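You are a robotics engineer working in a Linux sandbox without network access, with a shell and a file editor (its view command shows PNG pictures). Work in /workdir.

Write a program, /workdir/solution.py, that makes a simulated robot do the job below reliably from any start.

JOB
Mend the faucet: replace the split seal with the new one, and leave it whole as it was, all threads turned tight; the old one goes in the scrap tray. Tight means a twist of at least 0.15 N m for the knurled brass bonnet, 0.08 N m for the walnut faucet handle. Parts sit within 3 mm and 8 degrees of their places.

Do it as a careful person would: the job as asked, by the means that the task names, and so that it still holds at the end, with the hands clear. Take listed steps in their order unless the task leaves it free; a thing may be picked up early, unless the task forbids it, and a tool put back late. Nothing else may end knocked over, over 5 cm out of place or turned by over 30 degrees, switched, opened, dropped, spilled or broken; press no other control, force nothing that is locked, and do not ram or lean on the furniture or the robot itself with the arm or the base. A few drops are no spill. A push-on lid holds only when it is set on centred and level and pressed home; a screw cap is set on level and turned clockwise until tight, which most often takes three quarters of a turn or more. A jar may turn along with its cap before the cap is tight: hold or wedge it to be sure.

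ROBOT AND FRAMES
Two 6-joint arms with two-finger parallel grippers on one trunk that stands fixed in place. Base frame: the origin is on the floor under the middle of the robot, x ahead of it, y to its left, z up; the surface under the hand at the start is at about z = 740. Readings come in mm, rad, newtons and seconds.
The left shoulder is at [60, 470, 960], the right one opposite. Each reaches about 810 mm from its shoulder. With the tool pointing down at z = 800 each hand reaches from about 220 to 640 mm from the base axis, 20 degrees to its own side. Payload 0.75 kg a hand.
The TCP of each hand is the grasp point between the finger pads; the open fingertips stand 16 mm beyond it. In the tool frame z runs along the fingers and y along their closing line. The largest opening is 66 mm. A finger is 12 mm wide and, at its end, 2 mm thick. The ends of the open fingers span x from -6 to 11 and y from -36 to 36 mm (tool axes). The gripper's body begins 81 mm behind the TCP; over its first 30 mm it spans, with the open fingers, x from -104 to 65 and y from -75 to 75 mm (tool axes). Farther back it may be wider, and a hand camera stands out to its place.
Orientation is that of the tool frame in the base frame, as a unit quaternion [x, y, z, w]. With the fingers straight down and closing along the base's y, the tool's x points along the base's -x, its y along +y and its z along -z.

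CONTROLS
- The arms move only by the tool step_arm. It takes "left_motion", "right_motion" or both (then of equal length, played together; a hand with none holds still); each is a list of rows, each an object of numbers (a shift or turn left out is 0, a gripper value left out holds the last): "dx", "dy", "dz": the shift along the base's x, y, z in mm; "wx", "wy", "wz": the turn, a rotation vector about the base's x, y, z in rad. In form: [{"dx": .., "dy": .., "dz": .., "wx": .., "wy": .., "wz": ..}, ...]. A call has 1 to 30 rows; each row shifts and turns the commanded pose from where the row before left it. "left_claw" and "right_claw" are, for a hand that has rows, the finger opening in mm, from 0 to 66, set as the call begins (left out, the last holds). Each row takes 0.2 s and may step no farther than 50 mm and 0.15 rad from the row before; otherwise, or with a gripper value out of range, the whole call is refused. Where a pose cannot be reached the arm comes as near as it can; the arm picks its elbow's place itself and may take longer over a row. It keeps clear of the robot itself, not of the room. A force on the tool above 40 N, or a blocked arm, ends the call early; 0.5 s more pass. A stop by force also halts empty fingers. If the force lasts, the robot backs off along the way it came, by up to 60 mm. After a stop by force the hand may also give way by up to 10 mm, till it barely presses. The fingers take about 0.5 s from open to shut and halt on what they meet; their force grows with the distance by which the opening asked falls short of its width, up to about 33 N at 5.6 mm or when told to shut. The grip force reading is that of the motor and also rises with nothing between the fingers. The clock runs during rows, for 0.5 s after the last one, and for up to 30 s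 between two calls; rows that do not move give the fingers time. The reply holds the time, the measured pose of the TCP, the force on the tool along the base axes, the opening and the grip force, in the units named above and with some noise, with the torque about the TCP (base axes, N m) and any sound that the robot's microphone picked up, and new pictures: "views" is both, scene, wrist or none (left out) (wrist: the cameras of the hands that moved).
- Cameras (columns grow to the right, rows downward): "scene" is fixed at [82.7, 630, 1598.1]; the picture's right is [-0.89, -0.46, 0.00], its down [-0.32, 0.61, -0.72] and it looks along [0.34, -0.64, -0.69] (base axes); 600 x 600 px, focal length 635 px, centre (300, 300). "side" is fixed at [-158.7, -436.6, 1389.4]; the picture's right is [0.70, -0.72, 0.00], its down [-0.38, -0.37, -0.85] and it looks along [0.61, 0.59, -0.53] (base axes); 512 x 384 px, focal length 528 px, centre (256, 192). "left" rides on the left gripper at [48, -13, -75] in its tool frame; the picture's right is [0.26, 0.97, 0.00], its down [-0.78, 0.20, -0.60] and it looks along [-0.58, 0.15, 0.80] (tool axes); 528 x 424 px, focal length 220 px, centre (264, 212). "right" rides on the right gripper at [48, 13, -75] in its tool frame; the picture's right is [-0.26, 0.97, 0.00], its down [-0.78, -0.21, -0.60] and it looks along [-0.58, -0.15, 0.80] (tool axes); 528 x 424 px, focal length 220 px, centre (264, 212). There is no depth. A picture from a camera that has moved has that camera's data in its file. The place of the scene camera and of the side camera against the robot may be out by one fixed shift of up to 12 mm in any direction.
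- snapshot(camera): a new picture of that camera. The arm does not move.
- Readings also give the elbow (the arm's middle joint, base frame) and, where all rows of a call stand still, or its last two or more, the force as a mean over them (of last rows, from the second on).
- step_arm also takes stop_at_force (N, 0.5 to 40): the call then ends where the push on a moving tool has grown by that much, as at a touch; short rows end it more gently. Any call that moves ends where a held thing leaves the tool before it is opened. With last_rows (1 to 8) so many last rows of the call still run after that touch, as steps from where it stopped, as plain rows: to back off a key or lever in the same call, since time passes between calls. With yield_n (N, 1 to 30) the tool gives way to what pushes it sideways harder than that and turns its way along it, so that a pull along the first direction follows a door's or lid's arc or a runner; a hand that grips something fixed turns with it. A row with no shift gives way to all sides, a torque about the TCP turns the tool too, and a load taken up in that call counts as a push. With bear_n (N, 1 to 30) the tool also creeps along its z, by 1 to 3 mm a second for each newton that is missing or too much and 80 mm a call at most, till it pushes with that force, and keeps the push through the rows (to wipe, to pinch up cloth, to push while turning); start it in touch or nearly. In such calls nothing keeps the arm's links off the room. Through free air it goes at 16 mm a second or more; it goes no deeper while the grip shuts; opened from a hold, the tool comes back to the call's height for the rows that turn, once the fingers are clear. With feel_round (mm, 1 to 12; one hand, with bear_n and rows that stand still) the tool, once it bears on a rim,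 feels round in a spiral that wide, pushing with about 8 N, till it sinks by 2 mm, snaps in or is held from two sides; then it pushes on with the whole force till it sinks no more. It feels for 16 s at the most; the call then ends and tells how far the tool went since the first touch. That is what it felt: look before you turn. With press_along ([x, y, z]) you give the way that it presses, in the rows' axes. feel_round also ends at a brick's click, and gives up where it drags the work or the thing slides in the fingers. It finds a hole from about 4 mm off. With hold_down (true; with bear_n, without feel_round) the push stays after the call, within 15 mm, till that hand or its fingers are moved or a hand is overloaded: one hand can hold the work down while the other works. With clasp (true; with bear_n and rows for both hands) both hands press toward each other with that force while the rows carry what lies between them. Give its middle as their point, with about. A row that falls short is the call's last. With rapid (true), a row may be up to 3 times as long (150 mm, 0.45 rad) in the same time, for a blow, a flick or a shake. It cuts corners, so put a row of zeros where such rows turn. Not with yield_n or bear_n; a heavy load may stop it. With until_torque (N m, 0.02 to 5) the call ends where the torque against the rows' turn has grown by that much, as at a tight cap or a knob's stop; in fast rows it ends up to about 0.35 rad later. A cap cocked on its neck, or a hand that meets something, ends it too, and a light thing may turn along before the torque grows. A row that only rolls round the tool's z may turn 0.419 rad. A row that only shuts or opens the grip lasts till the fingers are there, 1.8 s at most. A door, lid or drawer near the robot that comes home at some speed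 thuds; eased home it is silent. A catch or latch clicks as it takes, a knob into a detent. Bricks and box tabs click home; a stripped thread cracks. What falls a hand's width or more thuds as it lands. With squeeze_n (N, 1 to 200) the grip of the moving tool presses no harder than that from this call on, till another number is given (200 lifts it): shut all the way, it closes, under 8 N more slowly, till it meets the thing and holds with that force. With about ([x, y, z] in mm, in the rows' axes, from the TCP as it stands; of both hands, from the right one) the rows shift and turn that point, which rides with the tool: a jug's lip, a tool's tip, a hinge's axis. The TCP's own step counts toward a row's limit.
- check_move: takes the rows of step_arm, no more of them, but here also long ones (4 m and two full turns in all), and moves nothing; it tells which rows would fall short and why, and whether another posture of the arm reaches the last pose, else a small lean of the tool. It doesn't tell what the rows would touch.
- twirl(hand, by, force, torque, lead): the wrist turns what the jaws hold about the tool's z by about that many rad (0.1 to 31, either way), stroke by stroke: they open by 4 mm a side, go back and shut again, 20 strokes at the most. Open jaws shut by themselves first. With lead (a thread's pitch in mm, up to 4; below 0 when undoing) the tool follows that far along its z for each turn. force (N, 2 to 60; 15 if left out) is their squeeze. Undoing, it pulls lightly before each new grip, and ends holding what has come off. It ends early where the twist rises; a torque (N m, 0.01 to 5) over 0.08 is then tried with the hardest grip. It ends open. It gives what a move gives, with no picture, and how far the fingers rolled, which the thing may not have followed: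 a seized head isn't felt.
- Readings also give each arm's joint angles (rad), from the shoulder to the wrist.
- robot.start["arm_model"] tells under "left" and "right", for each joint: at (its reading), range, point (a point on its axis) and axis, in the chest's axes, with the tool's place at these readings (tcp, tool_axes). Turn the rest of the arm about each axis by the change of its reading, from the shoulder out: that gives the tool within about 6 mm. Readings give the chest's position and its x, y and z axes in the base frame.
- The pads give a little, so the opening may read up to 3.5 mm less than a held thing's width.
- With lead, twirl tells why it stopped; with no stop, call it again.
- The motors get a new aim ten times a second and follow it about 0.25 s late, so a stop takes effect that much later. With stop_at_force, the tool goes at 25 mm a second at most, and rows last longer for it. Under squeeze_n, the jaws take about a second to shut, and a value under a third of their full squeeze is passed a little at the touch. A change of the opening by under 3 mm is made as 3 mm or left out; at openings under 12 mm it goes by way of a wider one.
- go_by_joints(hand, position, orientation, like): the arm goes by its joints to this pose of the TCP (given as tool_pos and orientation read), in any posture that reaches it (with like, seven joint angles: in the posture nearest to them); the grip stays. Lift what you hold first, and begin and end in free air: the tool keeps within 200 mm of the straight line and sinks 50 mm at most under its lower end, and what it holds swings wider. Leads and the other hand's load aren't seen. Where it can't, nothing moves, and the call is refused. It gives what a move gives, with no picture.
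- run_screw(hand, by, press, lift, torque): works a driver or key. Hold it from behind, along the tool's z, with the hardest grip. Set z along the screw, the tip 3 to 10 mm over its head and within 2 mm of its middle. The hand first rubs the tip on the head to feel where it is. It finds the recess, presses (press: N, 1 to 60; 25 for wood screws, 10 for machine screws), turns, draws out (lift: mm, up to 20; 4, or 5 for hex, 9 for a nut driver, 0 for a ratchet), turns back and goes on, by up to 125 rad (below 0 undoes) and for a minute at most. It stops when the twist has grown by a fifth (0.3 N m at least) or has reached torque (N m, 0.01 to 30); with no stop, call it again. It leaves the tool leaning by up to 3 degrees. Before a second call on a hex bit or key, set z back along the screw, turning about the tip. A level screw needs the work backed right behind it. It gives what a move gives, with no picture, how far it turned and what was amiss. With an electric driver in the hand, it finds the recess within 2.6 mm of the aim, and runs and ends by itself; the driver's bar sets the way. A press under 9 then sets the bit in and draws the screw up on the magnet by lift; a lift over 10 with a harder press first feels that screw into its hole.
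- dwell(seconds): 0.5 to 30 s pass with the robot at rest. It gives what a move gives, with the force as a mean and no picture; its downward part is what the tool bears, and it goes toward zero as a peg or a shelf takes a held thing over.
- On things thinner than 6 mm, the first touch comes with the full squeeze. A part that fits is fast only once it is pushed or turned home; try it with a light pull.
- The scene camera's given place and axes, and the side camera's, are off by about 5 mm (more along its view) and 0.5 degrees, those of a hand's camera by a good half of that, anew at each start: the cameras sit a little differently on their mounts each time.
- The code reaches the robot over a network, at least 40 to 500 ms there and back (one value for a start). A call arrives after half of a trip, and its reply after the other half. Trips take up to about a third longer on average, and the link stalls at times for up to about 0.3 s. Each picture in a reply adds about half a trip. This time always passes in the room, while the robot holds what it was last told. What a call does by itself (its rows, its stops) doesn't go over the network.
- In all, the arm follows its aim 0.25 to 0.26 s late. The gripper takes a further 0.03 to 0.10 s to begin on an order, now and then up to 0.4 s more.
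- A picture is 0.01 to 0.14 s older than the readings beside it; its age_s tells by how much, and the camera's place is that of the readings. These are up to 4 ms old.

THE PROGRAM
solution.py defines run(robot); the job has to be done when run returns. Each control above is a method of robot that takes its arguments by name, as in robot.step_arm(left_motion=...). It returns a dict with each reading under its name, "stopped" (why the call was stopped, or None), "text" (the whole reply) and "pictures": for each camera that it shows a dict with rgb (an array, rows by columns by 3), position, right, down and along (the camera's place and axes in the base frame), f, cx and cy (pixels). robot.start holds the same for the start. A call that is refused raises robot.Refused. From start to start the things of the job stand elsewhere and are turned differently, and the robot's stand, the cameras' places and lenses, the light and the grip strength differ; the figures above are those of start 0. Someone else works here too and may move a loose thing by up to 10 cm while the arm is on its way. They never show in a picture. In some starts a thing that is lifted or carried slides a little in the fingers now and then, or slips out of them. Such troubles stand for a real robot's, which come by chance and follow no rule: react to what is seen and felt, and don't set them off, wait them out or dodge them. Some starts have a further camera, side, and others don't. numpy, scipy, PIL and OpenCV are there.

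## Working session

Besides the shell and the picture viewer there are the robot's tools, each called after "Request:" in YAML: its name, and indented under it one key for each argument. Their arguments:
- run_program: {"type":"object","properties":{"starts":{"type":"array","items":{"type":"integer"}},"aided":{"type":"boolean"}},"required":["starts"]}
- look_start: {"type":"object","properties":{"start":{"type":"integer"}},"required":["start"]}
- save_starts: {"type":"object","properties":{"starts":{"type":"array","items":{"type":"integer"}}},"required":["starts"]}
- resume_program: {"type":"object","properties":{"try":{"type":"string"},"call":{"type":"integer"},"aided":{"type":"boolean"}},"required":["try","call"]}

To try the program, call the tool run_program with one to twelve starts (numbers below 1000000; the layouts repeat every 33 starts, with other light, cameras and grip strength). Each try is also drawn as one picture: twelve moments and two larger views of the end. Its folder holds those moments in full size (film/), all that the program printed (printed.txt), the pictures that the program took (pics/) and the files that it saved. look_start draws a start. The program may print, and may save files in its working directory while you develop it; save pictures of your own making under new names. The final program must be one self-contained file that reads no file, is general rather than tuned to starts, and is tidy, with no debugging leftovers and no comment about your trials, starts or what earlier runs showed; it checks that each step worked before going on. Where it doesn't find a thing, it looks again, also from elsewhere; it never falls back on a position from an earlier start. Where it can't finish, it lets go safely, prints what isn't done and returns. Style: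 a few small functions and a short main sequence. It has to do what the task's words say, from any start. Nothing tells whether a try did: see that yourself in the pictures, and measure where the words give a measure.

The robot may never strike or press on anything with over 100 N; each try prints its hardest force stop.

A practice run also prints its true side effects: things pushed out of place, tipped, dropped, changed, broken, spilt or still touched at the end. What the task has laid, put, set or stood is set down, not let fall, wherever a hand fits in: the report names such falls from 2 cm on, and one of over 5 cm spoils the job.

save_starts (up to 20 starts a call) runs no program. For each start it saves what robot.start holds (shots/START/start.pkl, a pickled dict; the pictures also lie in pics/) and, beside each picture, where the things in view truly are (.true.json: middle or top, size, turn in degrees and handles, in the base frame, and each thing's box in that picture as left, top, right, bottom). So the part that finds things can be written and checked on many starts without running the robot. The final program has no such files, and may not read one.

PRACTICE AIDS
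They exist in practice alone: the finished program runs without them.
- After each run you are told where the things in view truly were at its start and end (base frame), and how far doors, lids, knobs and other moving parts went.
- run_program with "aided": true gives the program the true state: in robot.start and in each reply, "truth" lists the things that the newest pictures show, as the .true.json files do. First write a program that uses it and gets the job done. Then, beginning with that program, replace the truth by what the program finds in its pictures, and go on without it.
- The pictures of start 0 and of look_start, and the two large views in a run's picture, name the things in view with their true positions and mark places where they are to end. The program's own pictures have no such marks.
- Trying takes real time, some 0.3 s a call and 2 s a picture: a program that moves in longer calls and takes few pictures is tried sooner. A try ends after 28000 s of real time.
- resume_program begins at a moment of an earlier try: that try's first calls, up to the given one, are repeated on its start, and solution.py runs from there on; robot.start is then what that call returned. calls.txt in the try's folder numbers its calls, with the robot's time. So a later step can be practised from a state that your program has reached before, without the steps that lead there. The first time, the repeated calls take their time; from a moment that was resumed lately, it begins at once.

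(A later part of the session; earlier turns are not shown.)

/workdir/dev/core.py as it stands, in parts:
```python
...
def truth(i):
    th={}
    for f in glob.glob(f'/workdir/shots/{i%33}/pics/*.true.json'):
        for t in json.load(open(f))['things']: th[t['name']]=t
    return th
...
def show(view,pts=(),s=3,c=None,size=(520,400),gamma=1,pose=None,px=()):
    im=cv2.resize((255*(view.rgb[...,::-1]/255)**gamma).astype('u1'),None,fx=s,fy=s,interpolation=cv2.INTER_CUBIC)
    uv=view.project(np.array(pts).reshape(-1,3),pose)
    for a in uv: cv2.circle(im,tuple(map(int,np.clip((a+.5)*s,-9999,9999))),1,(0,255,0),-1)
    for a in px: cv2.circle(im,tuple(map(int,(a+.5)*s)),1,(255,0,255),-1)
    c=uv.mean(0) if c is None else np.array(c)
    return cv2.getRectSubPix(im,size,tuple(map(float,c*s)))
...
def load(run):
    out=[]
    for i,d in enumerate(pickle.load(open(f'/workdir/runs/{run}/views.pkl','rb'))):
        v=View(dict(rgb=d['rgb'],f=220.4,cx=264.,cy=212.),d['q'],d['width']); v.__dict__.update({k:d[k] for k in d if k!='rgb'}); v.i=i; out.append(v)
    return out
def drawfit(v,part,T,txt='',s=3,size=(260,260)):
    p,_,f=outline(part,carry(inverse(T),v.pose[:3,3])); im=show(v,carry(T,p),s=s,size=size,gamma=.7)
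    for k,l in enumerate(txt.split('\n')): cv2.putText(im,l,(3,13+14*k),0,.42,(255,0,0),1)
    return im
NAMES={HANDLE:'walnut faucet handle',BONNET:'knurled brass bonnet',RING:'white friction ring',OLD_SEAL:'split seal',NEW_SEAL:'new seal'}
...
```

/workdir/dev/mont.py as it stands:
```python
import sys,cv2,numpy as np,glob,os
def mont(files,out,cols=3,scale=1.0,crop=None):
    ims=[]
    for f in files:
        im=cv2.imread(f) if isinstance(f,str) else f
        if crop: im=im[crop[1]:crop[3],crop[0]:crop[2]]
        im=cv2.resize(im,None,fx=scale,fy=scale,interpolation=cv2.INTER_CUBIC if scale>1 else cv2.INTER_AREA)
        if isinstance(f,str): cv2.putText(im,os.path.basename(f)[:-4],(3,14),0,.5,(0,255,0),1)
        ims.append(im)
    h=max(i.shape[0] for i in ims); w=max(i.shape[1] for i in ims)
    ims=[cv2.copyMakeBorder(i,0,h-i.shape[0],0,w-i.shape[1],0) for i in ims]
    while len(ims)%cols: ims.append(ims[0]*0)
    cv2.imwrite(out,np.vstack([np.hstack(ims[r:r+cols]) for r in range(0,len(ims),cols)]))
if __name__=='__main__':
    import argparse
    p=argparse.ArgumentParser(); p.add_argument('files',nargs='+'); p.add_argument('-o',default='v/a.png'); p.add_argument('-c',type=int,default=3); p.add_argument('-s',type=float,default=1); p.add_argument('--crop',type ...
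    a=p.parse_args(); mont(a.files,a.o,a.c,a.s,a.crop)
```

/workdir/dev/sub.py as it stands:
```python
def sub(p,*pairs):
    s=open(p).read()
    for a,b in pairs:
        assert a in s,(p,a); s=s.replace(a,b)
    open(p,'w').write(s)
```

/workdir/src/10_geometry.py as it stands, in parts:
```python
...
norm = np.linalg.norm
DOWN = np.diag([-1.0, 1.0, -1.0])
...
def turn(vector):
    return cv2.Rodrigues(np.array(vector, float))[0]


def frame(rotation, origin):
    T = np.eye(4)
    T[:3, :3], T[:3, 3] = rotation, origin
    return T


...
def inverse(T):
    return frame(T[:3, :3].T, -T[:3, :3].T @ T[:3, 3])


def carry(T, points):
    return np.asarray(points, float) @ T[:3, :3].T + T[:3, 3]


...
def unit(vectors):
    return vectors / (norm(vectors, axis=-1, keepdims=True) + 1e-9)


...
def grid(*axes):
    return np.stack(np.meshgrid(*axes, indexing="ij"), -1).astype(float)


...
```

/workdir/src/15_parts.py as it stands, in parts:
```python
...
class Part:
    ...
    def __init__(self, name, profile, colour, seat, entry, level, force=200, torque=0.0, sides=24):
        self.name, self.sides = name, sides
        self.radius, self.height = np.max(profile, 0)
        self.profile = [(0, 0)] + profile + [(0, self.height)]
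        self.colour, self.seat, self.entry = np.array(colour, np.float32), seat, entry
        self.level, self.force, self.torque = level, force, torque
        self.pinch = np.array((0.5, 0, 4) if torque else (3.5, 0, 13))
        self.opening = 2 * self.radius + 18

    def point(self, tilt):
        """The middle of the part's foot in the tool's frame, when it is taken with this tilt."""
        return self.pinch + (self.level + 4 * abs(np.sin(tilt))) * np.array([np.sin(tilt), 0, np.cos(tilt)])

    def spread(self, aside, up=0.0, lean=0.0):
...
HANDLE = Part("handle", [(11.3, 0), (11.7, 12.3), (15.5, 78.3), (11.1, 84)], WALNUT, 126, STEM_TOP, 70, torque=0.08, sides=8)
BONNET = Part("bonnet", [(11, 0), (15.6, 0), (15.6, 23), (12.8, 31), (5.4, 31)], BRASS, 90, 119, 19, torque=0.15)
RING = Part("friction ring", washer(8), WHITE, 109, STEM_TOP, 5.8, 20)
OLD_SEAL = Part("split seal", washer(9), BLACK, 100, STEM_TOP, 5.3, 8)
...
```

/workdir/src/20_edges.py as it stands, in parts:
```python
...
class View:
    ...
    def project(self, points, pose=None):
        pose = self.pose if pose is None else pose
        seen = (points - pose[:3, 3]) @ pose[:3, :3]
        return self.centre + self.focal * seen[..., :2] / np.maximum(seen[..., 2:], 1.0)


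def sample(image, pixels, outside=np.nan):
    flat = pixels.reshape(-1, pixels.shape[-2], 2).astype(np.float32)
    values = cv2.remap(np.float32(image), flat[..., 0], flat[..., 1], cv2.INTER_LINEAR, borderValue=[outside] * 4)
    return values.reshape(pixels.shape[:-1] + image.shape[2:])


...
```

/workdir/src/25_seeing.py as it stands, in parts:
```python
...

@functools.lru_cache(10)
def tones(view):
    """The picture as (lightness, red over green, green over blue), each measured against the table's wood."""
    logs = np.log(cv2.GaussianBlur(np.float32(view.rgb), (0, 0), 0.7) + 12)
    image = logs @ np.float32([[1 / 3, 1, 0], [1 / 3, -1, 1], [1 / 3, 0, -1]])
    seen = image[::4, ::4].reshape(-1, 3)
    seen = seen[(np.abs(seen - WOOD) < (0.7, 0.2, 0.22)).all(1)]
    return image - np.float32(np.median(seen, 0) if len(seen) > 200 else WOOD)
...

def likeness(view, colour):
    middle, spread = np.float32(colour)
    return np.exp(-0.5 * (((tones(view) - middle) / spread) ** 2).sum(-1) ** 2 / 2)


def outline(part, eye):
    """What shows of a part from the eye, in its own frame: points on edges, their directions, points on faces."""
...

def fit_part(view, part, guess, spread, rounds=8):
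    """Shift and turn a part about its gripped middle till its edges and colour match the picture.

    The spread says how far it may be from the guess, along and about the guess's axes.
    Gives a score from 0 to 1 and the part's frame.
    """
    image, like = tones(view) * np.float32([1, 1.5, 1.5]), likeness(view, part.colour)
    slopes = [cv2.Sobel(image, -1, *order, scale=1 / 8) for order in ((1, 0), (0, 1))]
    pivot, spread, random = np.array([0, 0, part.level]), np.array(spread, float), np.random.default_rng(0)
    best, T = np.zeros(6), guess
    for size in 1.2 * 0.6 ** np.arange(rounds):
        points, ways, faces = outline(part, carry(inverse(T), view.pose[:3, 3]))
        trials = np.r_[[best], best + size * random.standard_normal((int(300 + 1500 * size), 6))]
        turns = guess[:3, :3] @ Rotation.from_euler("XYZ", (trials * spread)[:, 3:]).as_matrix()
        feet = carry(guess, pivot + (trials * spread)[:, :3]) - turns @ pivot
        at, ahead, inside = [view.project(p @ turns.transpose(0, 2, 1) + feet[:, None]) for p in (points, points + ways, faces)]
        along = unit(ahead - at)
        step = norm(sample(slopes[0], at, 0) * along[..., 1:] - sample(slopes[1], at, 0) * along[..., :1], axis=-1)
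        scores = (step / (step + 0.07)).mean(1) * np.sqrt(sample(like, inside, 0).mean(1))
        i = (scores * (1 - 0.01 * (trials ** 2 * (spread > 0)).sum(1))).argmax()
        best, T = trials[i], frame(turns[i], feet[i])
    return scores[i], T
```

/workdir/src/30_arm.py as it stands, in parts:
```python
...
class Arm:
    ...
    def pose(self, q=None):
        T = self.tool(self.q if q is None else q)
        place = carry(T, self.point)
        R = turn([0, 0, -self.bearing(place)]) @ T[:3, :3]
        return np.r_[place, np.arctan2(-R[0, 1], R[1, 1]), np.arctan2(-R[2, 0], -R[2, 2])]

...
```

Request:
run_program:
  starts: [1,2,5,8,10,13]
  aided: true

```text
start 1: the program ran to its end; ended at 473 s after 279 calls; force stops 0; side effects: kt ring on the floor; kt split was dropped, not set down; picture: runs/026_start1/film.png
truly, at the start (base frame, mm): new seal middle [325.0, -98.0, 744.0], turned -137.0 degrees; knurled brass bonnet middle [420.0, 110.0, 845.0], turned -90.0 degrees; walnut faucet handle middle [420.0, 110.0, 908.0], turned -90.0 degrees; scrap top [449.0, -129.0, 744.0], turned 75.0 degrees; scrap tray middle [449.0, -129.0, 753.0], turned 75.0 degrees; peg board middle [336.0, 338.0, 751.0], turned -56.0 degrees
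truly, at the end (base frame, mm): new seal middle [325.0, -98.0, 744.0], turned -137.0 degrees; knurled brass bonnet middle [204.0, 131.0, 756.0], turned 90.0 degrees; walnut faucet handle middle [294.0, -43.0, 755.0], turned -40.0 degrees; split seal middle [341.0, 111.0, 744.0], turned -96.0 degrees; scrap top [449.0, -129.0, 744.0], turned 75.0 degrees; peg board middle [336.0, 338.0, 751.0], turned -56.0 degrees
cpu 13 s, 36 views

start 2: the program ran to its end; ended at 434 s after 246 calls; force stops 0; side effects: kt split was dropped, not set down; picture: runs/026_start2/film.png
truly, at the start (base frame, mm): new seal middle [396.0, -78.0, 744.0], turned -167.0 degrees; knurled brass bonnet middle [370.0, 60.0, 845.0], turned -90.0 degrees; walnut faucet handle middle [370.0, 60.0, 908.0], turned -90.0 degrees; scrap top [357.0, -187.0, 744.0], turned -20.0 degrees; scrap tray middle [357.0, -187.0, 753.0], turned -20.0 degrees; peg board middle [318.0, 272.0, 751.0], turned -57.0 degrees; leaflet middle [589.0, 88.0, 873.0], turned -93.0 degrees
truly, at the end (base frame, mm): new seal middle [396.0, -78.0, 744.0], turned -167.0 degrees; white friction ring middle [255.0, 134.0, 744.0], turned -100.0 degrees; knurled brass bonnet middle [336.0, 854.0, 755.0], turned 98.0 degrees; walnut faucet handle middle [241.0, 22.0, 755.0], turned 132.0 degrees; split seal middle [285.0, 193.0, 744.0], turned 132.0 degrees; scrap top [357.0, -187.0, 744.0], turned -20.0 degrees; peg board middle [318.0, 272.0, 751.0], turned -57.0 degrees; scrap tray middle [357.0, -187.0, 753.0], turned -20.0 degrees
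cpu 13 s, 36 views

start 5: the program ran to its end; ended at 748 s after 384 calls; force stops 0; side effects: kt bonnet on the floor; kt split was dropped, not set down; picture: runs/026_start5/film.png
truly, at the start (base frame, mm): new seal middle [318.0, -31.0, 744.0], turned -159.0 degrees; knurled brass bonnet middle [470.0, 60.0, 845.0], turned -90.0 degrees; walnut faucet handle middle [470.0, 60.0, 908.0], turned -90.0 degrees; scrap top [487.0, -87.0, 744.0], turned -75.0 degrees; scrap tray middle [487.0, -87.0, 753.0], turned -75.0 degrees; peg board middle [442.0, 291.0, 751.0], turned -110.0 degrees
truly, at the end (base frame, mm): new seal middle [318.0, -31.0, 744.0], turned -159.0 degrees; white friction ring middle [397.0, 56.0, 744.0], turned -97.0 degrees; knurled brass bonnet middle [941.0, -57.0, 16.0], turned 61.0 degrees; walnut faucet handle middle [332.0, 144.0, 755.0], turned 83.0 degrees; split seal middle [402.0, 55.0, 752.0], turned -98.0 degrees; scrap top [487.0, -87.0, 744.0], turned -75.0 degrees; peg board middle [442.0, 291.0, 751.0], turned -110.0 degrees
cpu 13 s, 36 views

start 8: the program ran to its end; ended at 470 s after 262 calls; force stops 0; side effects: kt split was dropped, not set down; picture: runs/026_start8/film.png
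truly, at the start (base frame, mm): new seal middle [362.0, -53.0, 744.0], turned -179.0 degrees; knurled brass bonnet middle [470.0, 160.0, 845.0], turned -90.0 degrees; walnut faucet handle middle [470.0, 160.0, 908.0], turned -90.0 degrees; scrap top [450.0, 18.0, 744.0], turned -176.0 degrees; scrap tray middle [450.0, 18.0, 753.0], turned -176.0 degrees; peg board middle [300.0, 384.0, 751.0], turned -91.0 degrees
truly, at the end (base frame, mm): new seal middle [362.0, -53.0, 744.0], turned -179.0 degrees; white friction ring middle [470.0, 290.0, 744.0], turned -76.0 degrees; knurled brass bonnet middle [443.0, 231.0, 756.0], turned 180.0 degrees; walnut faucet handle middle [333.0, 160.0, 755.0], turned -104.0 degrees; split seal middle [430.0, 131.0, 752.0], turned -93.0 degrees; scrap top [450.0, 18.0, 744.0], turned -176.0 degrees; peg board middle [300.0, 384.0, 751.0], turned -91.0 degrees
cpu 13 s, 38 views

start 10: the program ran to its end; ended at 510 s after 265 calls; force stops 0; side effects: kt split was dropped, not set down; picture: runs/026_start10/film.png
truly, at the start (base frame, mm): new seal middle [223.0, -75.0, 744.0], turned 153.0 degrees; knurled brass bonnet middle [370.0, 60.0, 845.0], turned -90.0 degrees; walnut faucet handle middle [370.0, 60.0, 908.0], turned -90.0 degrees; scrap top [403.0, -183.0, 744.0], turned 106.0 degrees; scrap tray middle [403.0, -183.0, 753.0], turned 106.0 degrees; peg board middle [318.0, 309.0, 751.0], turned -116.0 degrees
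truly, at the end (base frame, mm): new seal middle [223.0, -75.0, 744.0], turned 153.0 degrees; white friction ring middle [271.0, 119.0, 744.0], turned -127.0 degrees; knurled brass bonnet middle [427.0, 223.0, 756.0], turned -60.0 degrees; walnut faucet handle middle [244.0, 27.0, 755.0], turned -138.0 degrees; split seal middle [189.0, 252.0, 744.0], turned -82.0 degrees; scrap top [403.0, -183.0, 744.0], turned 106.0 degrees; peg board middle [318.0, 309.0, 751.0], turned -116.0 degrees; scrap tray middle [403.0, -183.0, 753.0], turned 106.0 degrees
cpu 13 s, 38 views

start 13: the program ran to its end; ended at 215 s after 116 calls; force stops 1, the hardest at 43 N; side effects: none; picture: runs/026_start13/film.png
truly, at the start (base frame, mm): new seal middle [311.0, -34.0, 744.0], turned -20.0 degrees; knurled brass bonnet middle [420.0, 110.0, 845.0], turned -90.0 degrees; walnut faucet handle middle [420.0, 110.0, 908.0], turned -90.0 degrees; scrap top [462.0, -85.0, 744.0], turned -101.0 degrees; scrap tray middle [462.0, -85.0, 753.0], turned -101.0 degrees; peg board middle [423.0, 397.0, 751.0], turned -72.0 degrees
truly, at the end (base frame, mm): new seal middle [311.0, -34.0, 744.0], turned -20.0 degrees; knurled brass bonnet middle [420.0, 110.0, 845.0], turned -90.0 degrees; walnut faucet handle middle [420.0, 110.0, 913.0], turned -128.0 degrees; scrap top [462.0, -85.0, 744.0], turned -101.0 degrees; peg board middle [423.0, 397.0, 751.0], turned -72.0 degrees
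cpu 10 s, 12 views
```

```bash
cd /workdir; grep -h "DROPPED\|TROUBLE" runs/026_start*/notes.txt | sed 's/  */ /g' | cut -c1-200; awk '$1>=70' runs/026_start13/notes.txt | grep -v "plate\|errors" | sed 's/way \[[^]]*\] //; s/dq \[[^]]*\] //; s/  */ /g; s/\[ /[/g' | cut -c1-230 | head -60
```

```text
103 DROPPED handle from [-34.1 0. ] to [-126. -153. -9.] tilt 85
200 DROPPED bonnet from [-52.3 0. ] to [-216. 21. -2.] tilt 90
235 DROPPED friction ring from [-41. 0.] to [-318. 399. -743.] tilt 90 (old)
273 DROPPED split seal from [-76.1 0. ] to [-79. 1. 0.]
94 DROPPED handle from [-64.2 -24.8] to [-126. -33. -5.] tilt 85
190 DROPPED bonnet from [-1.5 96. ] to [ 57. 163. -2.] tilt 90
225 DROPPED friction ring from [-79.1 50.9] to [-99. 59. 0.] tilt 180
259 DROPPED split seal from [-12.5 68.2] to [-181. 192. 0.]
88 TROUBLE the left arm was stopped (stopped in row 2 (left hand): the held thing left the tool; the commanded pose is now the measured one)
100 TROUBLE the left arm was stopped (stopped (left hand): the force on the tool passed its limit at 43 N (the readings are from after the stop); the commanded pose is now the measured one)
106 TROUBLE the friction ring is not on the stem
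112 TROUBLE the split seal is not on the stem
91 DROPPED handle from [-64. 0.] to [-129. -38. -8.] tilt 85
179 DROPPED bonnet from [-43.2 21.2] to [-34. 794. -7.] tilt 90
206 DROPPED friction ring from [-112.5 55.3] to [-115. 74. 0.]
240 DROPPED split seal from [-40.4 48.2] to [-85. 133. 0.] tilt 180
158 DROPPED handle from [-40.4 4.3] to [-138. 84. -7.] tilt 85
295 DROPPED bonnet from [-51.6 0. ] to [ 471. -117. -746.] tilt 90
322 DROPPED friction ring from [-64.8 0. ] to [-72. -2. 0.]
378 DROPPED split seal from [-65.1 0. ] to [-68. -5. 8.]
99 DROPPED handle from [-61.3 0. ] to [-137. 0. -9.] tilt 85
184 DROPPED bonnet from [-26.6 43.5] to [-27. 71. -4.] tilt 90
216 DROPPED friction ring from [ -1.6 129.8] to [ 0. 130. 0.]
256 DROPPED split seal from [-36.3 -23.8] to [-40. -29. 8.]
71 approach 1 [0. 0. 129.3 -1.6 0. ] first [-0.4 0.2 -0.4] miss [0. 0.5 -0.1] trim [1.8 -0.5 3.1 0.3 -1.1 1.3] t 132.20
72 claw 0 200 w 29.30 32.90 moved [-0.5 0.3 -0. ]
72 grip handle point [1.1 0. 74.1] wanted [0.4 0. 74. ] truly [0. 0. 130.]
73 move l [0. 0. 129.3 -1.6 -0. ] miss [0.1 -0.4 0.1] Fz -1.00 tw -0.04 w 29.30
74 move l [0. 0. 130.1 1.6 -0. ] miss [0.7 0.7 0.2] Fz 0.10 tw -0.02 w 29.70
74 stroke handle -1.60 1.60 height 130.07 truly [0. 0. 130.]
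76 claw 49.00 200 w 48.80 0.10 moved [-0.4 -0.4 0.1]
77 move l [-0.7 -0.7 138.8 1.6 -0. ] miss [0.9 -0.1 3.2] Fz -6.90 tw 0.01 w 48.80
78 move l [0. 0. 139.1 -1.6 0. ] miss [0.1 0. 4.7] Fz -1.00 tw -0.00 w 48.80
81 approach 1 [0. 0. 130.1 -1.6 0. ] first [-0.7 -0.4 -0.4] miss [-0.3 -0.4 -0.1] trim [2.3 -0.2 3. 0.4 -1.3 1.7] t 153.20
82 claw 0 200 w 29.50 33.50 moved [-0. 0.1 -0.1]
82 grip handle point [-0.1 0. 74. ] wanted [0.1 0. 74. ] truly [0. 0. 130.]
83 move l [0. 0. 138.1 -1.6 -0. ] miss [1.1 -0.8 6.6] Fz -22.50 tw -0.06 w 29.50
84 move l [0. 0. 138.9 1.6 -0. ] miss [1.4 0.8 4. ] Fz 0.10 tw -0.04 w 29.50
84 stroke handle -1.59 1.60 height 130.80 truly [0. 0. 134.]
85 move l [0. 0. 143.9 1.6 -0. ] miss [2. 0.1 4.5] Fz -7.70 tw -0.02 w 29.50
86 move l [0.8 0. 148.9 1.6 -0. ] miss [3.3 -0.4 5.8] Fz -9.00 tw 0.01 w 29.50
87 move l [0. 0. 153.9 1.6 -0. ] miss [2.9 -0.9 5.3] Fz -8.20 tw -0.01 w 29.50
88 STOP stopped in row 2 (left hand): the held thing left the tool; the commanded pose is now the measured one [-0.8 -0.2 158.8 1.6 -0. ] 0.00 | time_s: 167.5 left_tool_pos: [418.8, 110.4, 974.0] left_orientation: [-0.451, 0.892, 
88 TROUBLE the left arm was stopped (stopped in row 2 (left hand): the held thing left the tool; the commanded pose is now the measured one)
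90 claw 38 200 w 38.00 0.10 moved [0.4 0.3 0. ]
91 move l [-0.8 -0.2 188.8 1.6 -0. ] miss [0.4 -0.7 4.5] Fz -6.40 tw -0.03 w 38.00
91 ## take bonnet t=171
91 stance 0 1.60
92 claw 49.20 200 w 49.00 0.10 moved [0. -0. 1.3]
93 move l [0. 0. 135. 0. 0.] miss [-1.2 -0.1 2.2] Fz 5.30 tw 0.02 w 49.00
94 view 9 take bonnet
94 on stem bonnet [30.7 32.1 31. 26.1] [4.3 -2.8 92.8] thought 90 truly [0. 0. 90.]
95 move l [0. 0. 99. -1.6 0. ] miss [-4.6 4.4 -19.4] Fz 26.00 tw -0.05 w 49.00
98 approach 1 [0. 0. 90. -1.6 0. ] first [-6.4 6.3 -28.3] miss [-5.9 5.7 -28.8] trim [3.7 12. 12. 0.8 -12. 1.3] t 185.30
100 STOP stopped (left hand): the force on the tool passed its limit at 43 N (the readings are from after the stop); the commanded pose is now the measured one [7.1 -6.8 118.8 -1.6 -0. ] 49.00 | time_s: 187.5 left_tool_pos: [425.2
100 SWING REFUSED .py", line 392, in order
 raise Trouble("the %s arm was stopped (%s)" % (self.hand, self.stopped))
<run_path>.Trouble: the left arm was stopped (stopped (left hand): the force on the tool passed its limit at 43 N (the readings are from after the stop); the commanded pose is now the measured one)
100 TROUBLE the left arm was stopped (stopped (left hand): the force on the tool passed its limit at 43 N (the readings are from after the stop); the commanded pose is now the measured one)
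102 claw 49.00 200 w 49.00 0.00 moved [0. 0. 0.]
103 move l [7.1 -6.8 148.8 -1.6 -0. ] miss [-0.1 -0.4 1.3] Fz -5.50 tw 0.02 w 49.00
103 ## take friction ring t=191
103 stance 0 1.60
104 claw 37.40 200 w 38.90 6.30 moved [-2.7 2.5 -0.3]
105 move l [0. 0. 154. 0. 0.] miss [1.7 1. 1.3] Fz 5.50 tw -0.01 w 37.10
106 view 10 take friction ring
106 on stem friction ring [12. 12.3 12.6 12.5 11.5] [-0.6 1.5 122.4] thought 109 truly None
106 TROUBLE the friction ring is not on the stem
108 claw 37.10 200 w 37.10 0.10 moved [0. 0. 0.]
109 move l [-1.7 -1. 182.8 0. -0. ] miss [1.9 0.1 5.6] Fz -7.70 tw 0.04 w 37.10
109 ## take split seal t=202
109 stance 0 1.60
110 claw 37.40 200 w 37.10 0.00 moved [0. -0.1 0.2]
111 move l [0. 0. 145. 0. 0.] miss [1. 1.2 1.6] Fz 5.10 tw 0.03 w 37.10
112 view 11 take split seal
112 on stem split seal [5.2 5.1 4.9 4.8 4.2 3.3] [0.8 0.8 98.4] thought 100 truly None
112 TROUBLE the split seal is not on the stem
114 claw 37.10 200 w 37.10 0.00 moved [0.2 0.1 0. ]
115 move l [-0.9 -1.2 173.5 0. -0. ] miss [0.4 -0.5 4. ] Fz -3.60 tw -0.00 w 37.10
116 move l [-159. 288.6 300. 0. 0. ] miss [-1.5 0.7 -7.2] Fz 5.60 tw -0.01 w 37.10
116 ## end t=215
```

```bash
cd /workdir && mkdir -p old/src_run025 && cp src/*.py old/src_run025/
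cat > dev/an24.py <<'E'
from core import *
ims=[]
for r in (1,2,5,8,10):
    vs=load('026_start%d'%r)
    for part in (HANDLE,BONNET):
        cl=[v for v in vs if v.tag=='close '+part.name]
        fa=[v for v in vs if v.tag=='fallen '+part.name]
        for v in fa[:1]+cl:
            t=v.truth[NAMES[part]]; c=np.array(t['centre'])-v.F0
            im=show(v,[c],s=2,size=(260,260)); cv2.putText(im,'%d %d %s'%(r,v.i,t['yaw']),(3,13),0,.45,(255,0,0),1); ims.append(im)
mont(ims,'v/a.png',6)
E
python3 dev/an24.py
```

```text
(no output)
```

View /workdir/v/a.png

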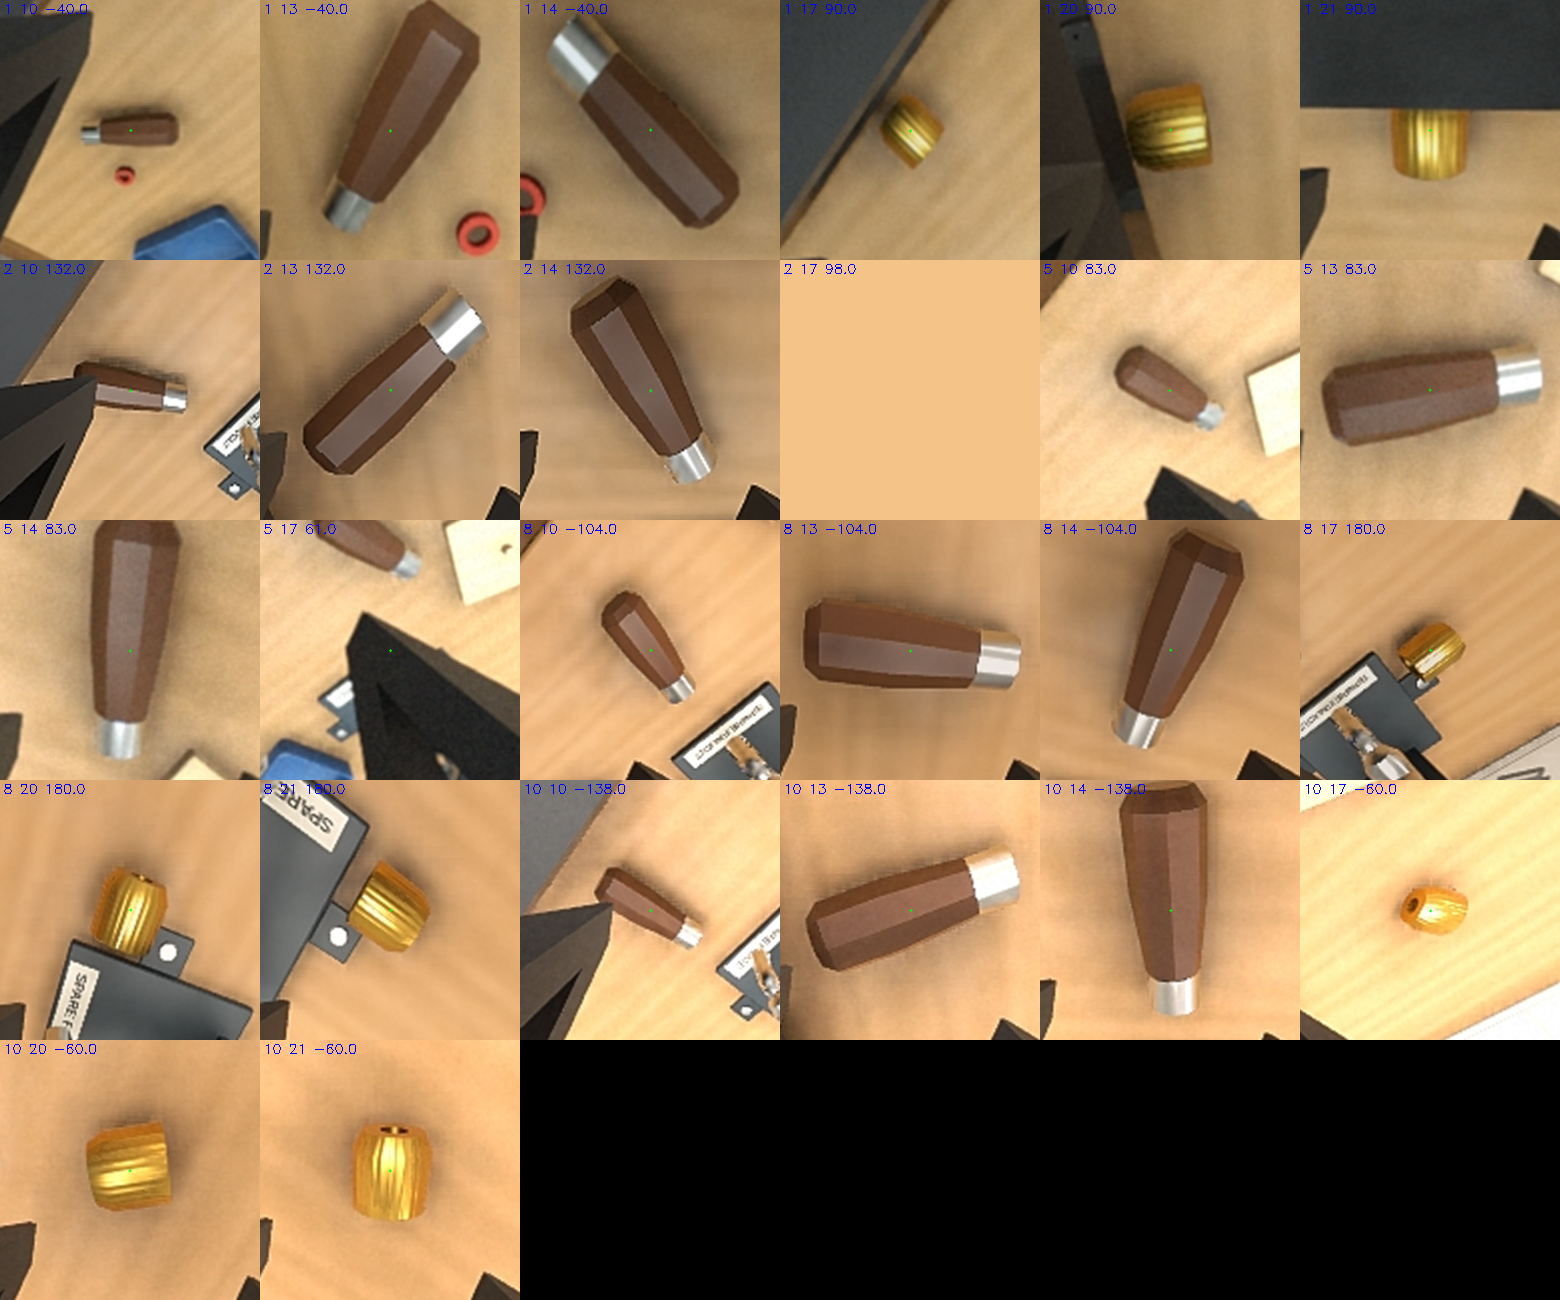

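```bash
cd /workdir && cat > /tmp/ed1.py <<'E'
import sys; sys.path.insert(0,'dev')
from sub import sub
sub('src/15_parts.py',
('''    def point(self, tilt):
        """The middle of the part's foot in the tool's frame, when it is taken with this tilt."""
        return self.pinch + (self.level + 4 * abs(np.sin(tilt))) * np.array([np.sin(tilt), 0, np.cos(tilt)])
''','''    def point(self, tilt, lean=0.0):
        """The middle of the part's foot in the tool's frame, when it is taken with this tilt and leans so far."""
        return self.pinch + turn([0, tilt, 0]) @ (turn([0, -lean, 0])[:, 2] * self.level + [0, 0, 4 * abs(np.sin(tilt))])

    def middle(self, T):
        return carry(T, [0, 0, self.height / 2])

    def rests(self, place):
        """The frames in which the part may come to rest on a place: standing, lying any way round, or on its head."""
        turns = [np.eye(3)] + [turn([0, 0, k * np.pi / 4]) @ turn([0, np.pi / 2, 0]) for k in range(8)] + [DOWN] * bool(self.torque)
        ups = [self.radius if abs(R[2, 2]) < 0.5 else self.height / 2 for R in turns]
        return [frame(R, place + [0, 0, up] - R[:, 2] * self.height / 2) for R, up in zip(turns, ups)]
'''))
sub('src/25_seeing.py',
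('''def fit_part(view, part, guess, spread, rounds=8):
    """Shift and turn a part about its gripped middle till its edges and colour match the picture.

    The spread says how far it may be from the guess, along and about the guess's axes.
    Gives a score from 0 to 1 and the part's frame.
    """
    image, like = tones(view) * np.float32([1, 1.5, 1.5]), likeness(view, part.colour)
    slopes = [cv2.Sobel(image, -1, *order, scale=1 / 8) for order in ((1, 0), (0, 1))]
    pivot, spread, random = np.array([0, 0, part.level]), np.array(spread, float), np.random.default_rng(0)
    best, T = np.zeros(6), guess
    for size in 1.2 * 0.6 ** np.arange(rounds):
        points, ways, faces = outline(part, carry(inverse(T), view.pose[:3, 3]))
        trials = np.r_[[best], best + size * random.standard_normal((int(300 + 1500 * size), 6))]
        turns = guess[:3, :3] @ Rotation.from_euler("XYZ", (trials * spread)[:, 3:]).as_matrix()
        feet = carry(guess, pivot + (trials * spread)[:, :3]) - turns @ pivot
        at, ahead, inside = [view.project(p @ turns.transpose(0, 2, 1) + feet[:, None]) for p in (points, points + ways, faces)]
        along = unit(ahead - at)
        step = norm(sample(slopes[0], at, 0) * along[..., 1:] - sample(slopes[1], at, 0) * along[..., :1], axis=-1)
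        scores = (step / (step + 0.07)).mean(1) * np.sqrt(sample(like, inside, 0).mean(1))
        i = (scores * (1 - 0.01 * (trials ** 2 * (spread > 0)).sum(1))).argmax()
        best, T = trials[i], frame(turns[i], feet[i])
    return scores[i], T
''','''def match_part(view, part, T, turns, feet):
    """How well the part's edges and colour match the picture, from 0 to 1, in each of many frames near T."""
    points, ways, faces = outline(part, carry(inverse(T), view.pose[:3, 3]))
    at, ahead, inside = [view.project(p @ turns.transpose(0, 2, 1) + feet[:, None]) for p in (points, points + ways, faces)]
    along, (right, down) = unit(ahead - at), slopes(view)
    step = norm(sample(right, at, 0) * along[..., 1:] - sample(down, at, 0) * along[..., :1], axis=-1)
    return (step / (step + 0.07)).mean(1) * np.sqrt(sample(likeness(view, part.colour), inside, 0).mean(1))


def fit_part(views, part, guess, spread, rounds=8):
    """Shift and turn a part about its gripped middle till it matches the pictures. Gives the score and its frame.

    The spread says how far it may be from the guess, along and about the guess's axes.
    """
    pivot, spread, random = np.array([0, 0, part.level]), np.array(spread, float), np.random.default_rng(0)
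    best, T = np.zeros(6), guess
    for size in 1.2 * 0.6 ** np.arange(rounds):
        trials = np.r_[[best], best + size * random.standard_normal((int(300 + 1500 * size), 6))]
        turns = guess[:3, :3] @ Rotation.from_euler("XYZ", (trials * spread)[:, 3:]).as_matrix()
        feet = carry(guess, pivot + (trials * spread)[:, :3]) - turns @ pivot
        scores = np.mean([match_part(view, part, T, turns, feet) for view in views], 0)
        i = (scores * (1 - 0.01 * (trials ** 2 * (spread > 0)).sum(1))).argmax()
        best, T = trials[i], frame(turns[i], feet[i])
    return scores[i], T


def fit_resting(views, part, guess, aside, rounds=8):
    """Fit a part that may shift and turn only on what it rests on."""
    up = np.abs(guess[2, :3])
    return fit_part(views, part, guess, np.r_[aside * (1 - up), 0.3 * up], rounds)
'''),
('''def likeness(view, colour):''','''@functools.lru_cache(10)
def slopes(view):
    return [cv2.Sobel(tones(view) * np.float32([1, 1.5, 1.5]), -1, *order, scale=1 / 8) for order in ((1, 0), (0, 1))]


@functools.lru_cache(10)
def likeness(view, colour):'''))
sub('src/15_parts.py',('''self.colour, self.seat, self.entry = np.array(colour, np.float32), seat, entry''','''self.colour, self.seat, self.entry = colour, seat, entry'''))
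E
python3 /tmp/ed1.py
cat > dev/an25.py <<'E'
from core import *
import time
ims=[]
rnd=np.random.default_rng(1)
for r in (1,5,8,10,2):
    vs=load('026_start%d'%r)
    for part in (HANDLE,BONNET,RING,OLD_SEAL):
        cl=[v for v in vs if v.tag=='close '+part.name]
        fa=[v for v in vs if v.tag=='fallen '+part.name]
        if not cl: continue
        t=cl[-1].truth[NAMES[part]]; c=np.array(t['centre'])-cl[0].F0
        for views in (fa[:1],cl):
            t0=time.time()
            p=(c+rnd.normal(size=3)*0.08*part.height)*[1,1,0]
            fits=[fit_resting(views,part,T,3+0.08*part.height,5) for T in part.rests(p)]
            k=np.argmax([f[0] for f in fits]); s,T=fit_resting(views,part,fits[k][1],2)
            fl=[fit_resting(views,part,frame(T[:3,:3],T[:3,3]+[0,0,z]),2+z/3)[0] for z in (0,7,12)] if len(views)>1 else []
            print(r,part.name,len(views),np.array([f[0]*100 for f in fits]).round(),'%.2f'%s,(part.middle(T)-c).round(1),'yaw %.0f'%np.degrees(np.arctan2(T[1,2],T[0,2])),t['yaw'],t['tilt'],np.round(fl,2),'%.1fs'%(time.time()-t0))
            if part.torque: ims.append(drawfit(views[-1],part,T,'%d %.2f'%(r,s),s=2))
mont(ims,'v/a.png',6)
E
python3 dev/an25.py
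```

```text
1 handle 1 [28. 49. 49. 49. 32. 46. 47. 47. 30. 30.] 0.49 [-1.4  0.9  0.5] yaw 45 -40.0 85 [] 1.2s
1 handle 2 [25. 44. 44. 44. 20. 31. 32. 32. 19. 32.] 0.44 [-0.2 -0.7  0.5] yaw 46 -40.0 85 [0.44 0.4  0.33] 2.9s
1 bonnet 1 [57. 57. 58. 58. 58. 54. 54. 54. 54. 58.] 0.57 [ 0.9  0.8 -0.5] yaw 0 90.0 90 [] 1.4s
1 bonnet 2 [49. 42. 40. 39. 39. 37. 39. 37. 39. 45.] 0.49 [ 4.2 -0.3 -0.5] yaw 0 90.0 90 [0.49 0.47 0.42] 4.0s
1 split seal 1 [43. 45. 45. 47. 45. 45. 45. 47. 45.] 0.48 [-1.9 -0.4  5.7] yaw 79 -96.0 0 [] 0.8s
1 split seal 2 [49. 40. 43. 42. 41. 40. 43. 42. 41.] 0.49 [ 0.2 -0.3  0.5] yaw 0 -96.0 0 [0.49 0.45 0.39] 2.0s
5 handle 1 [39. 42. 42. 21. 48. 49. 49. 48. 42. 38.] 0.49 [ 2.  -0.5  0.5] yaw -169 83.0 85 [] 1.3s
5 handle 2 [20. 31. 30. 20. 38. 38. 38. 38. 30. 39.] 0.39 [-29.6  -7.3  27. ] yaw 0 83.0 85 [0.39 0.36 0.37] 3.0s
5 friction ring 1 [1. 2. 1. 2. 2. 2. 2. 2. 1.] 0.03 [-22.5  13.2   5.7] yaw -123 -96.0 0 [] 0.8s
5 friction ring 2 [71. 51. 50. 48. 50. 51. 50. 48. 50.] 0.71 [ 0.3 -0.5  0. ] yaw 0 -96.0 0 [0.71 0.66 0.59] 1.9s
5 split seal 1 [41. 64. 64. 64. 40. 63. 64. 53. 40.] 0.64 [-2.4 -0.6 -2.3] yaw 58 -98.0 0 [] 0.8s
5 split seal 2 [49. 45. 44. 47. 47. 45. 44. 47. 47.] 0.49 [ 0.4 -0.2 -7.5] yaw 0 -98.0 0 [0.49 0.49 0.48] 2.0s
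8 handle 1 [43. 38. 39. 50. 49. 49. 49. 37. 38. 57.] 0.57 [-26.8   1.7  27. ] yaw 0 -104.0 85 [] 1.3s
8 handle 2 [21. 31. 31. 16. 39. 40. 40. 14. 29. 22.] 0.40 [ 1.3 -0.3  0.5] yaw 176 -104.0 85 [0.4  0.31 0.25] 3.3s
8 bonnet 1 [51. 45. 54. 54. 54. 46. 44. 49. 49. 51.] 0.54 [ 0.8  0.6 -0.4] yaw 90 180.0 90 [] 1.6s
8 bonnet 2 [53. 56. 56. 57. 56. 57. 50. 50. 56. 58.] 0.58 [-0.5 -0.1 -0.5] yaw 0 180.0 90 [0.58 0.55 0.5 ] 3.6s
8 friction ring 1 [65. 60. 59. 59. 59. 60. 59. 59. 60.] 0.65 [1.5 0.5 0. ] yaw 0 -76.0 0 [] 0.8s
8 friction ring 2 [75. 54. 53. 52. 52. 54. 53. 52. 52.] 0.75 [ 0.6 -0.2  0. ] yaw 0 -76.0 0 [0.75 0.74 0.64] 1.9s
8 split seal 1 [68. 59. 61. 62. 61. 60. 61. 62. 58.] 0.68 [ 0.7 -0.6 -7.5] yaw 0 -93.0 0 [] 0.8s
8 split seal 2 [55. 54. 45. 45. 49. 54. 45. 45. 49.] 0.56 [ 0.5 -0.2 -7.5] yaw 0 -93.0 0 [0.55 0.57 0.55] 2.1s
10 handle 1 [32. 34. 34. 27. 35. 35. 35. 21. 34. 30.] 0.35 [-1.9  1.   0.5] yaw -170 -138.0 85 [] 1.3s
10 handle 2 [27. 32. 32. 19. 38. 39. 38. 29. 30. 34.] 0.39 [1.  1.7 0.5] yaw -174 -138.0 85 [0.39 0.33 0.29] 2.9s
10 bonnet 1 [53. 57. 57. 55. 55. 53. 54. 49. 49. 55.] 0.57 [ 2.1  2.  -0.4] yaw 28 -60.0 90 [] 1.7s
10 bonnet 2 [49. 51. 51. 53. 53. 62. 62. 62. 46. 50.] 0.63 [-0.2  0.3 -0.4] yaw -150 -60.0 90 [0.63 0.48 0.4 ] 3.5s
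10 friction ring 1 [68. 52. 54. 54. 50. 52. 54. 54. 50.] 0.69 [0.7 0.2 0. ] yaw 0 -127.0 180 [] 0.8s
10 friction ring 2 [73. 49. 49. 50. 52. 47. 49. 50. 52.] 0.73 [-0.   0.5  0. ] yaw 0 -127.0 180 [0.73 0.68 0.55] 2.0s
10 split seal 1 [0. 0. 0. 0. 0. 0. 0. 0. 0.] 0.00 [ 20.9 -20.3   5.7] yaw 165 -82.0 0 [] 0.8s
10 split seal 2 [41. 38. 38. 34. 36. 38. 38. 34. 36.] 0.41 [-0.2  0.4  0.5] yaw 0 -82.0 0 [0.42 0.39 0.38] 2.1s
2 handle 1 [23. 30. 34. 31. 26. 34. 35. 25. 30. 38.] 0.38 [-9.4  3.4 27. ] yaw 0 132.0 85 [] 1.3s
2 handle 2 [29. 30. 30. 30. 20. 40. 40. 40. 21. 24.] 0.40 [0.5 0.8 0.5] yaw -150 132.0 85 [0.4  0.38 0.32] 3.2s
2 friction ring 1 [76. 57. 58. 59. 58. 57. 58. 59. 57.] 0.76 [ 0.5 -0.2  0. ] yaw 0 -100.0 0 [] 0.8s
2 friction ring 2 [71. 53. 53. 50. 51. 53. 53. 50. 51.] 0.71 [ 0.3 -0.1  0. ] yaw 0 -100.0 0 [0.71 0.63 0.48] 2.1s
2 split seal 1 [61. 54. 52. 52. 55. 55. 52. 52. 55.] 0.62 [0.2 0.2 0.5] yaw 0 132.0 180 [] 0.8s
2 split seal 2 [66. 52. 52. 50. 50. 52. 52. 50. 50.] 0.66 [-0.1 -0.1  0.5] yaw 0 132.0 180 [0.66 0.55 0.46] 2.1s
```

View /workdir/v/a.png

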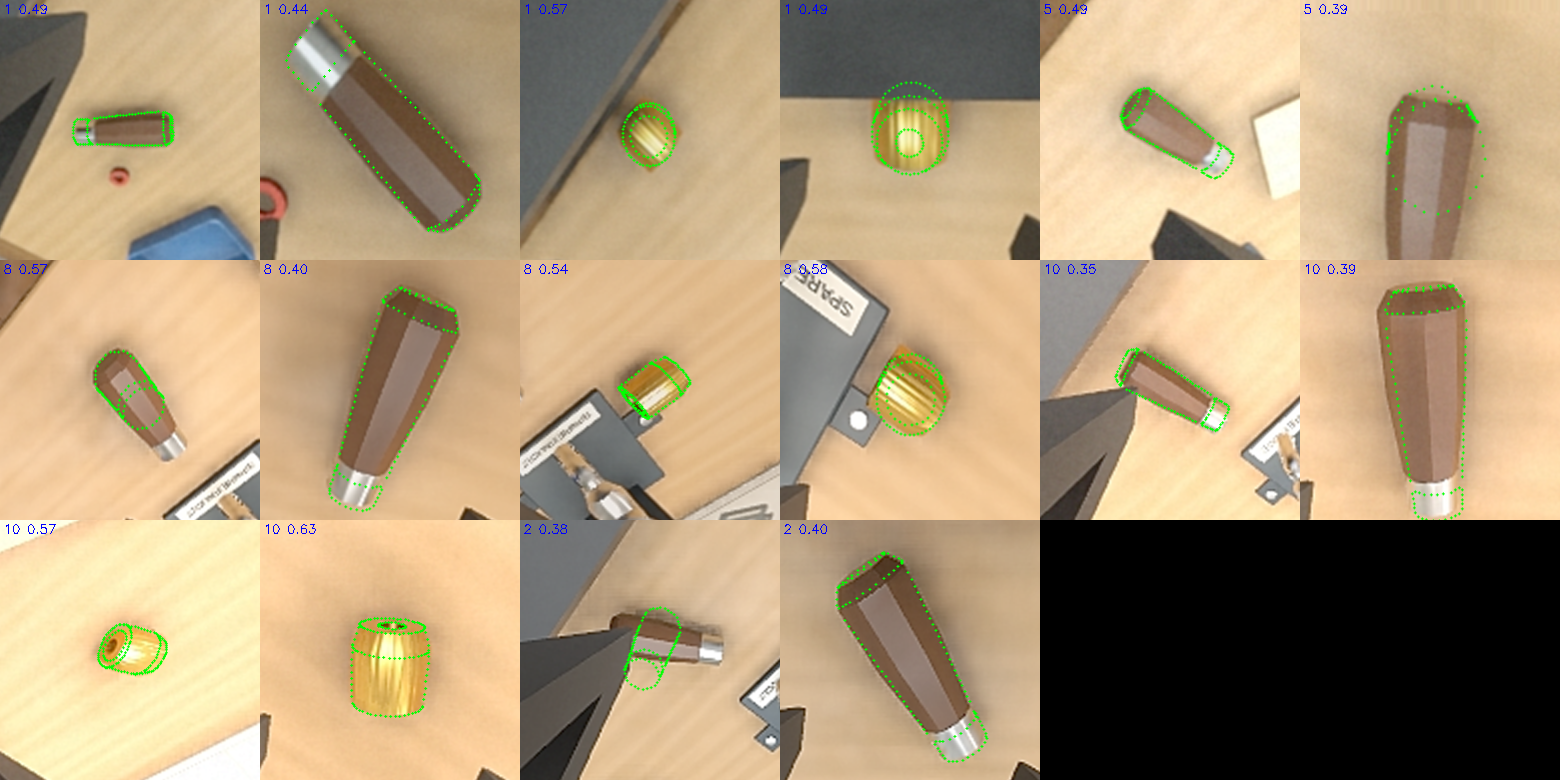

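```bash
cd /workdir && cat > dev/an26.py <<'E'
from core import *
ims=[]
for r,part,i,yaw in ((1,HANDLE,13,46),(1,HANDLE,14,46),(8,HANDLE,13,176),(8,HANDLE,14,176),(10,HANDLE,13,-174),(10,BONNET,20,-150),(10,BONNET,21,-150),(8,BONNET,20,90)):
    v=load('026_start%d'%r)[i]
    t=v.truth[NAMES[part]]; c=np.array(t['centre'])-v.F0
    R=turn([0,0,np.radians(yaw)])@turn([0,np.radians(t['tilt']),0])
    ax=R[:,2]; ray=unit(c-v.pose[:3,3]); side=unit(np.cross(ax,ray))
    s=8; g=grid(np.arange(-22*s,22*s)/s,np.arange(-8*s,92*s)/s)
    P=c+g[...,:1]*side+(g[...,1:]-part.height/2)*ax
    im=cv2.remap(v.rgb[...,::-1].copy(),*np.float32(np.moveaxis(v.project(P),-1,0)),cv2.INTER_CUBIC)
    for z in range(0,90,10): im[:,(z+8)*s]=(0,160,0)
    for y in (-15,-10,0,10,15): im[(y+22)*s,::3]=(255,0,0)
    cv2.putText(im,'%.0f deg'%np.degrees(np.arcsin(ax@ray)),(3,13),0,.5,(255,0,0),1)
    ims.append(im)
mont(ims,'v/a.png',2)
E
python3 dev/an26.py
```

```text
(no output)
```

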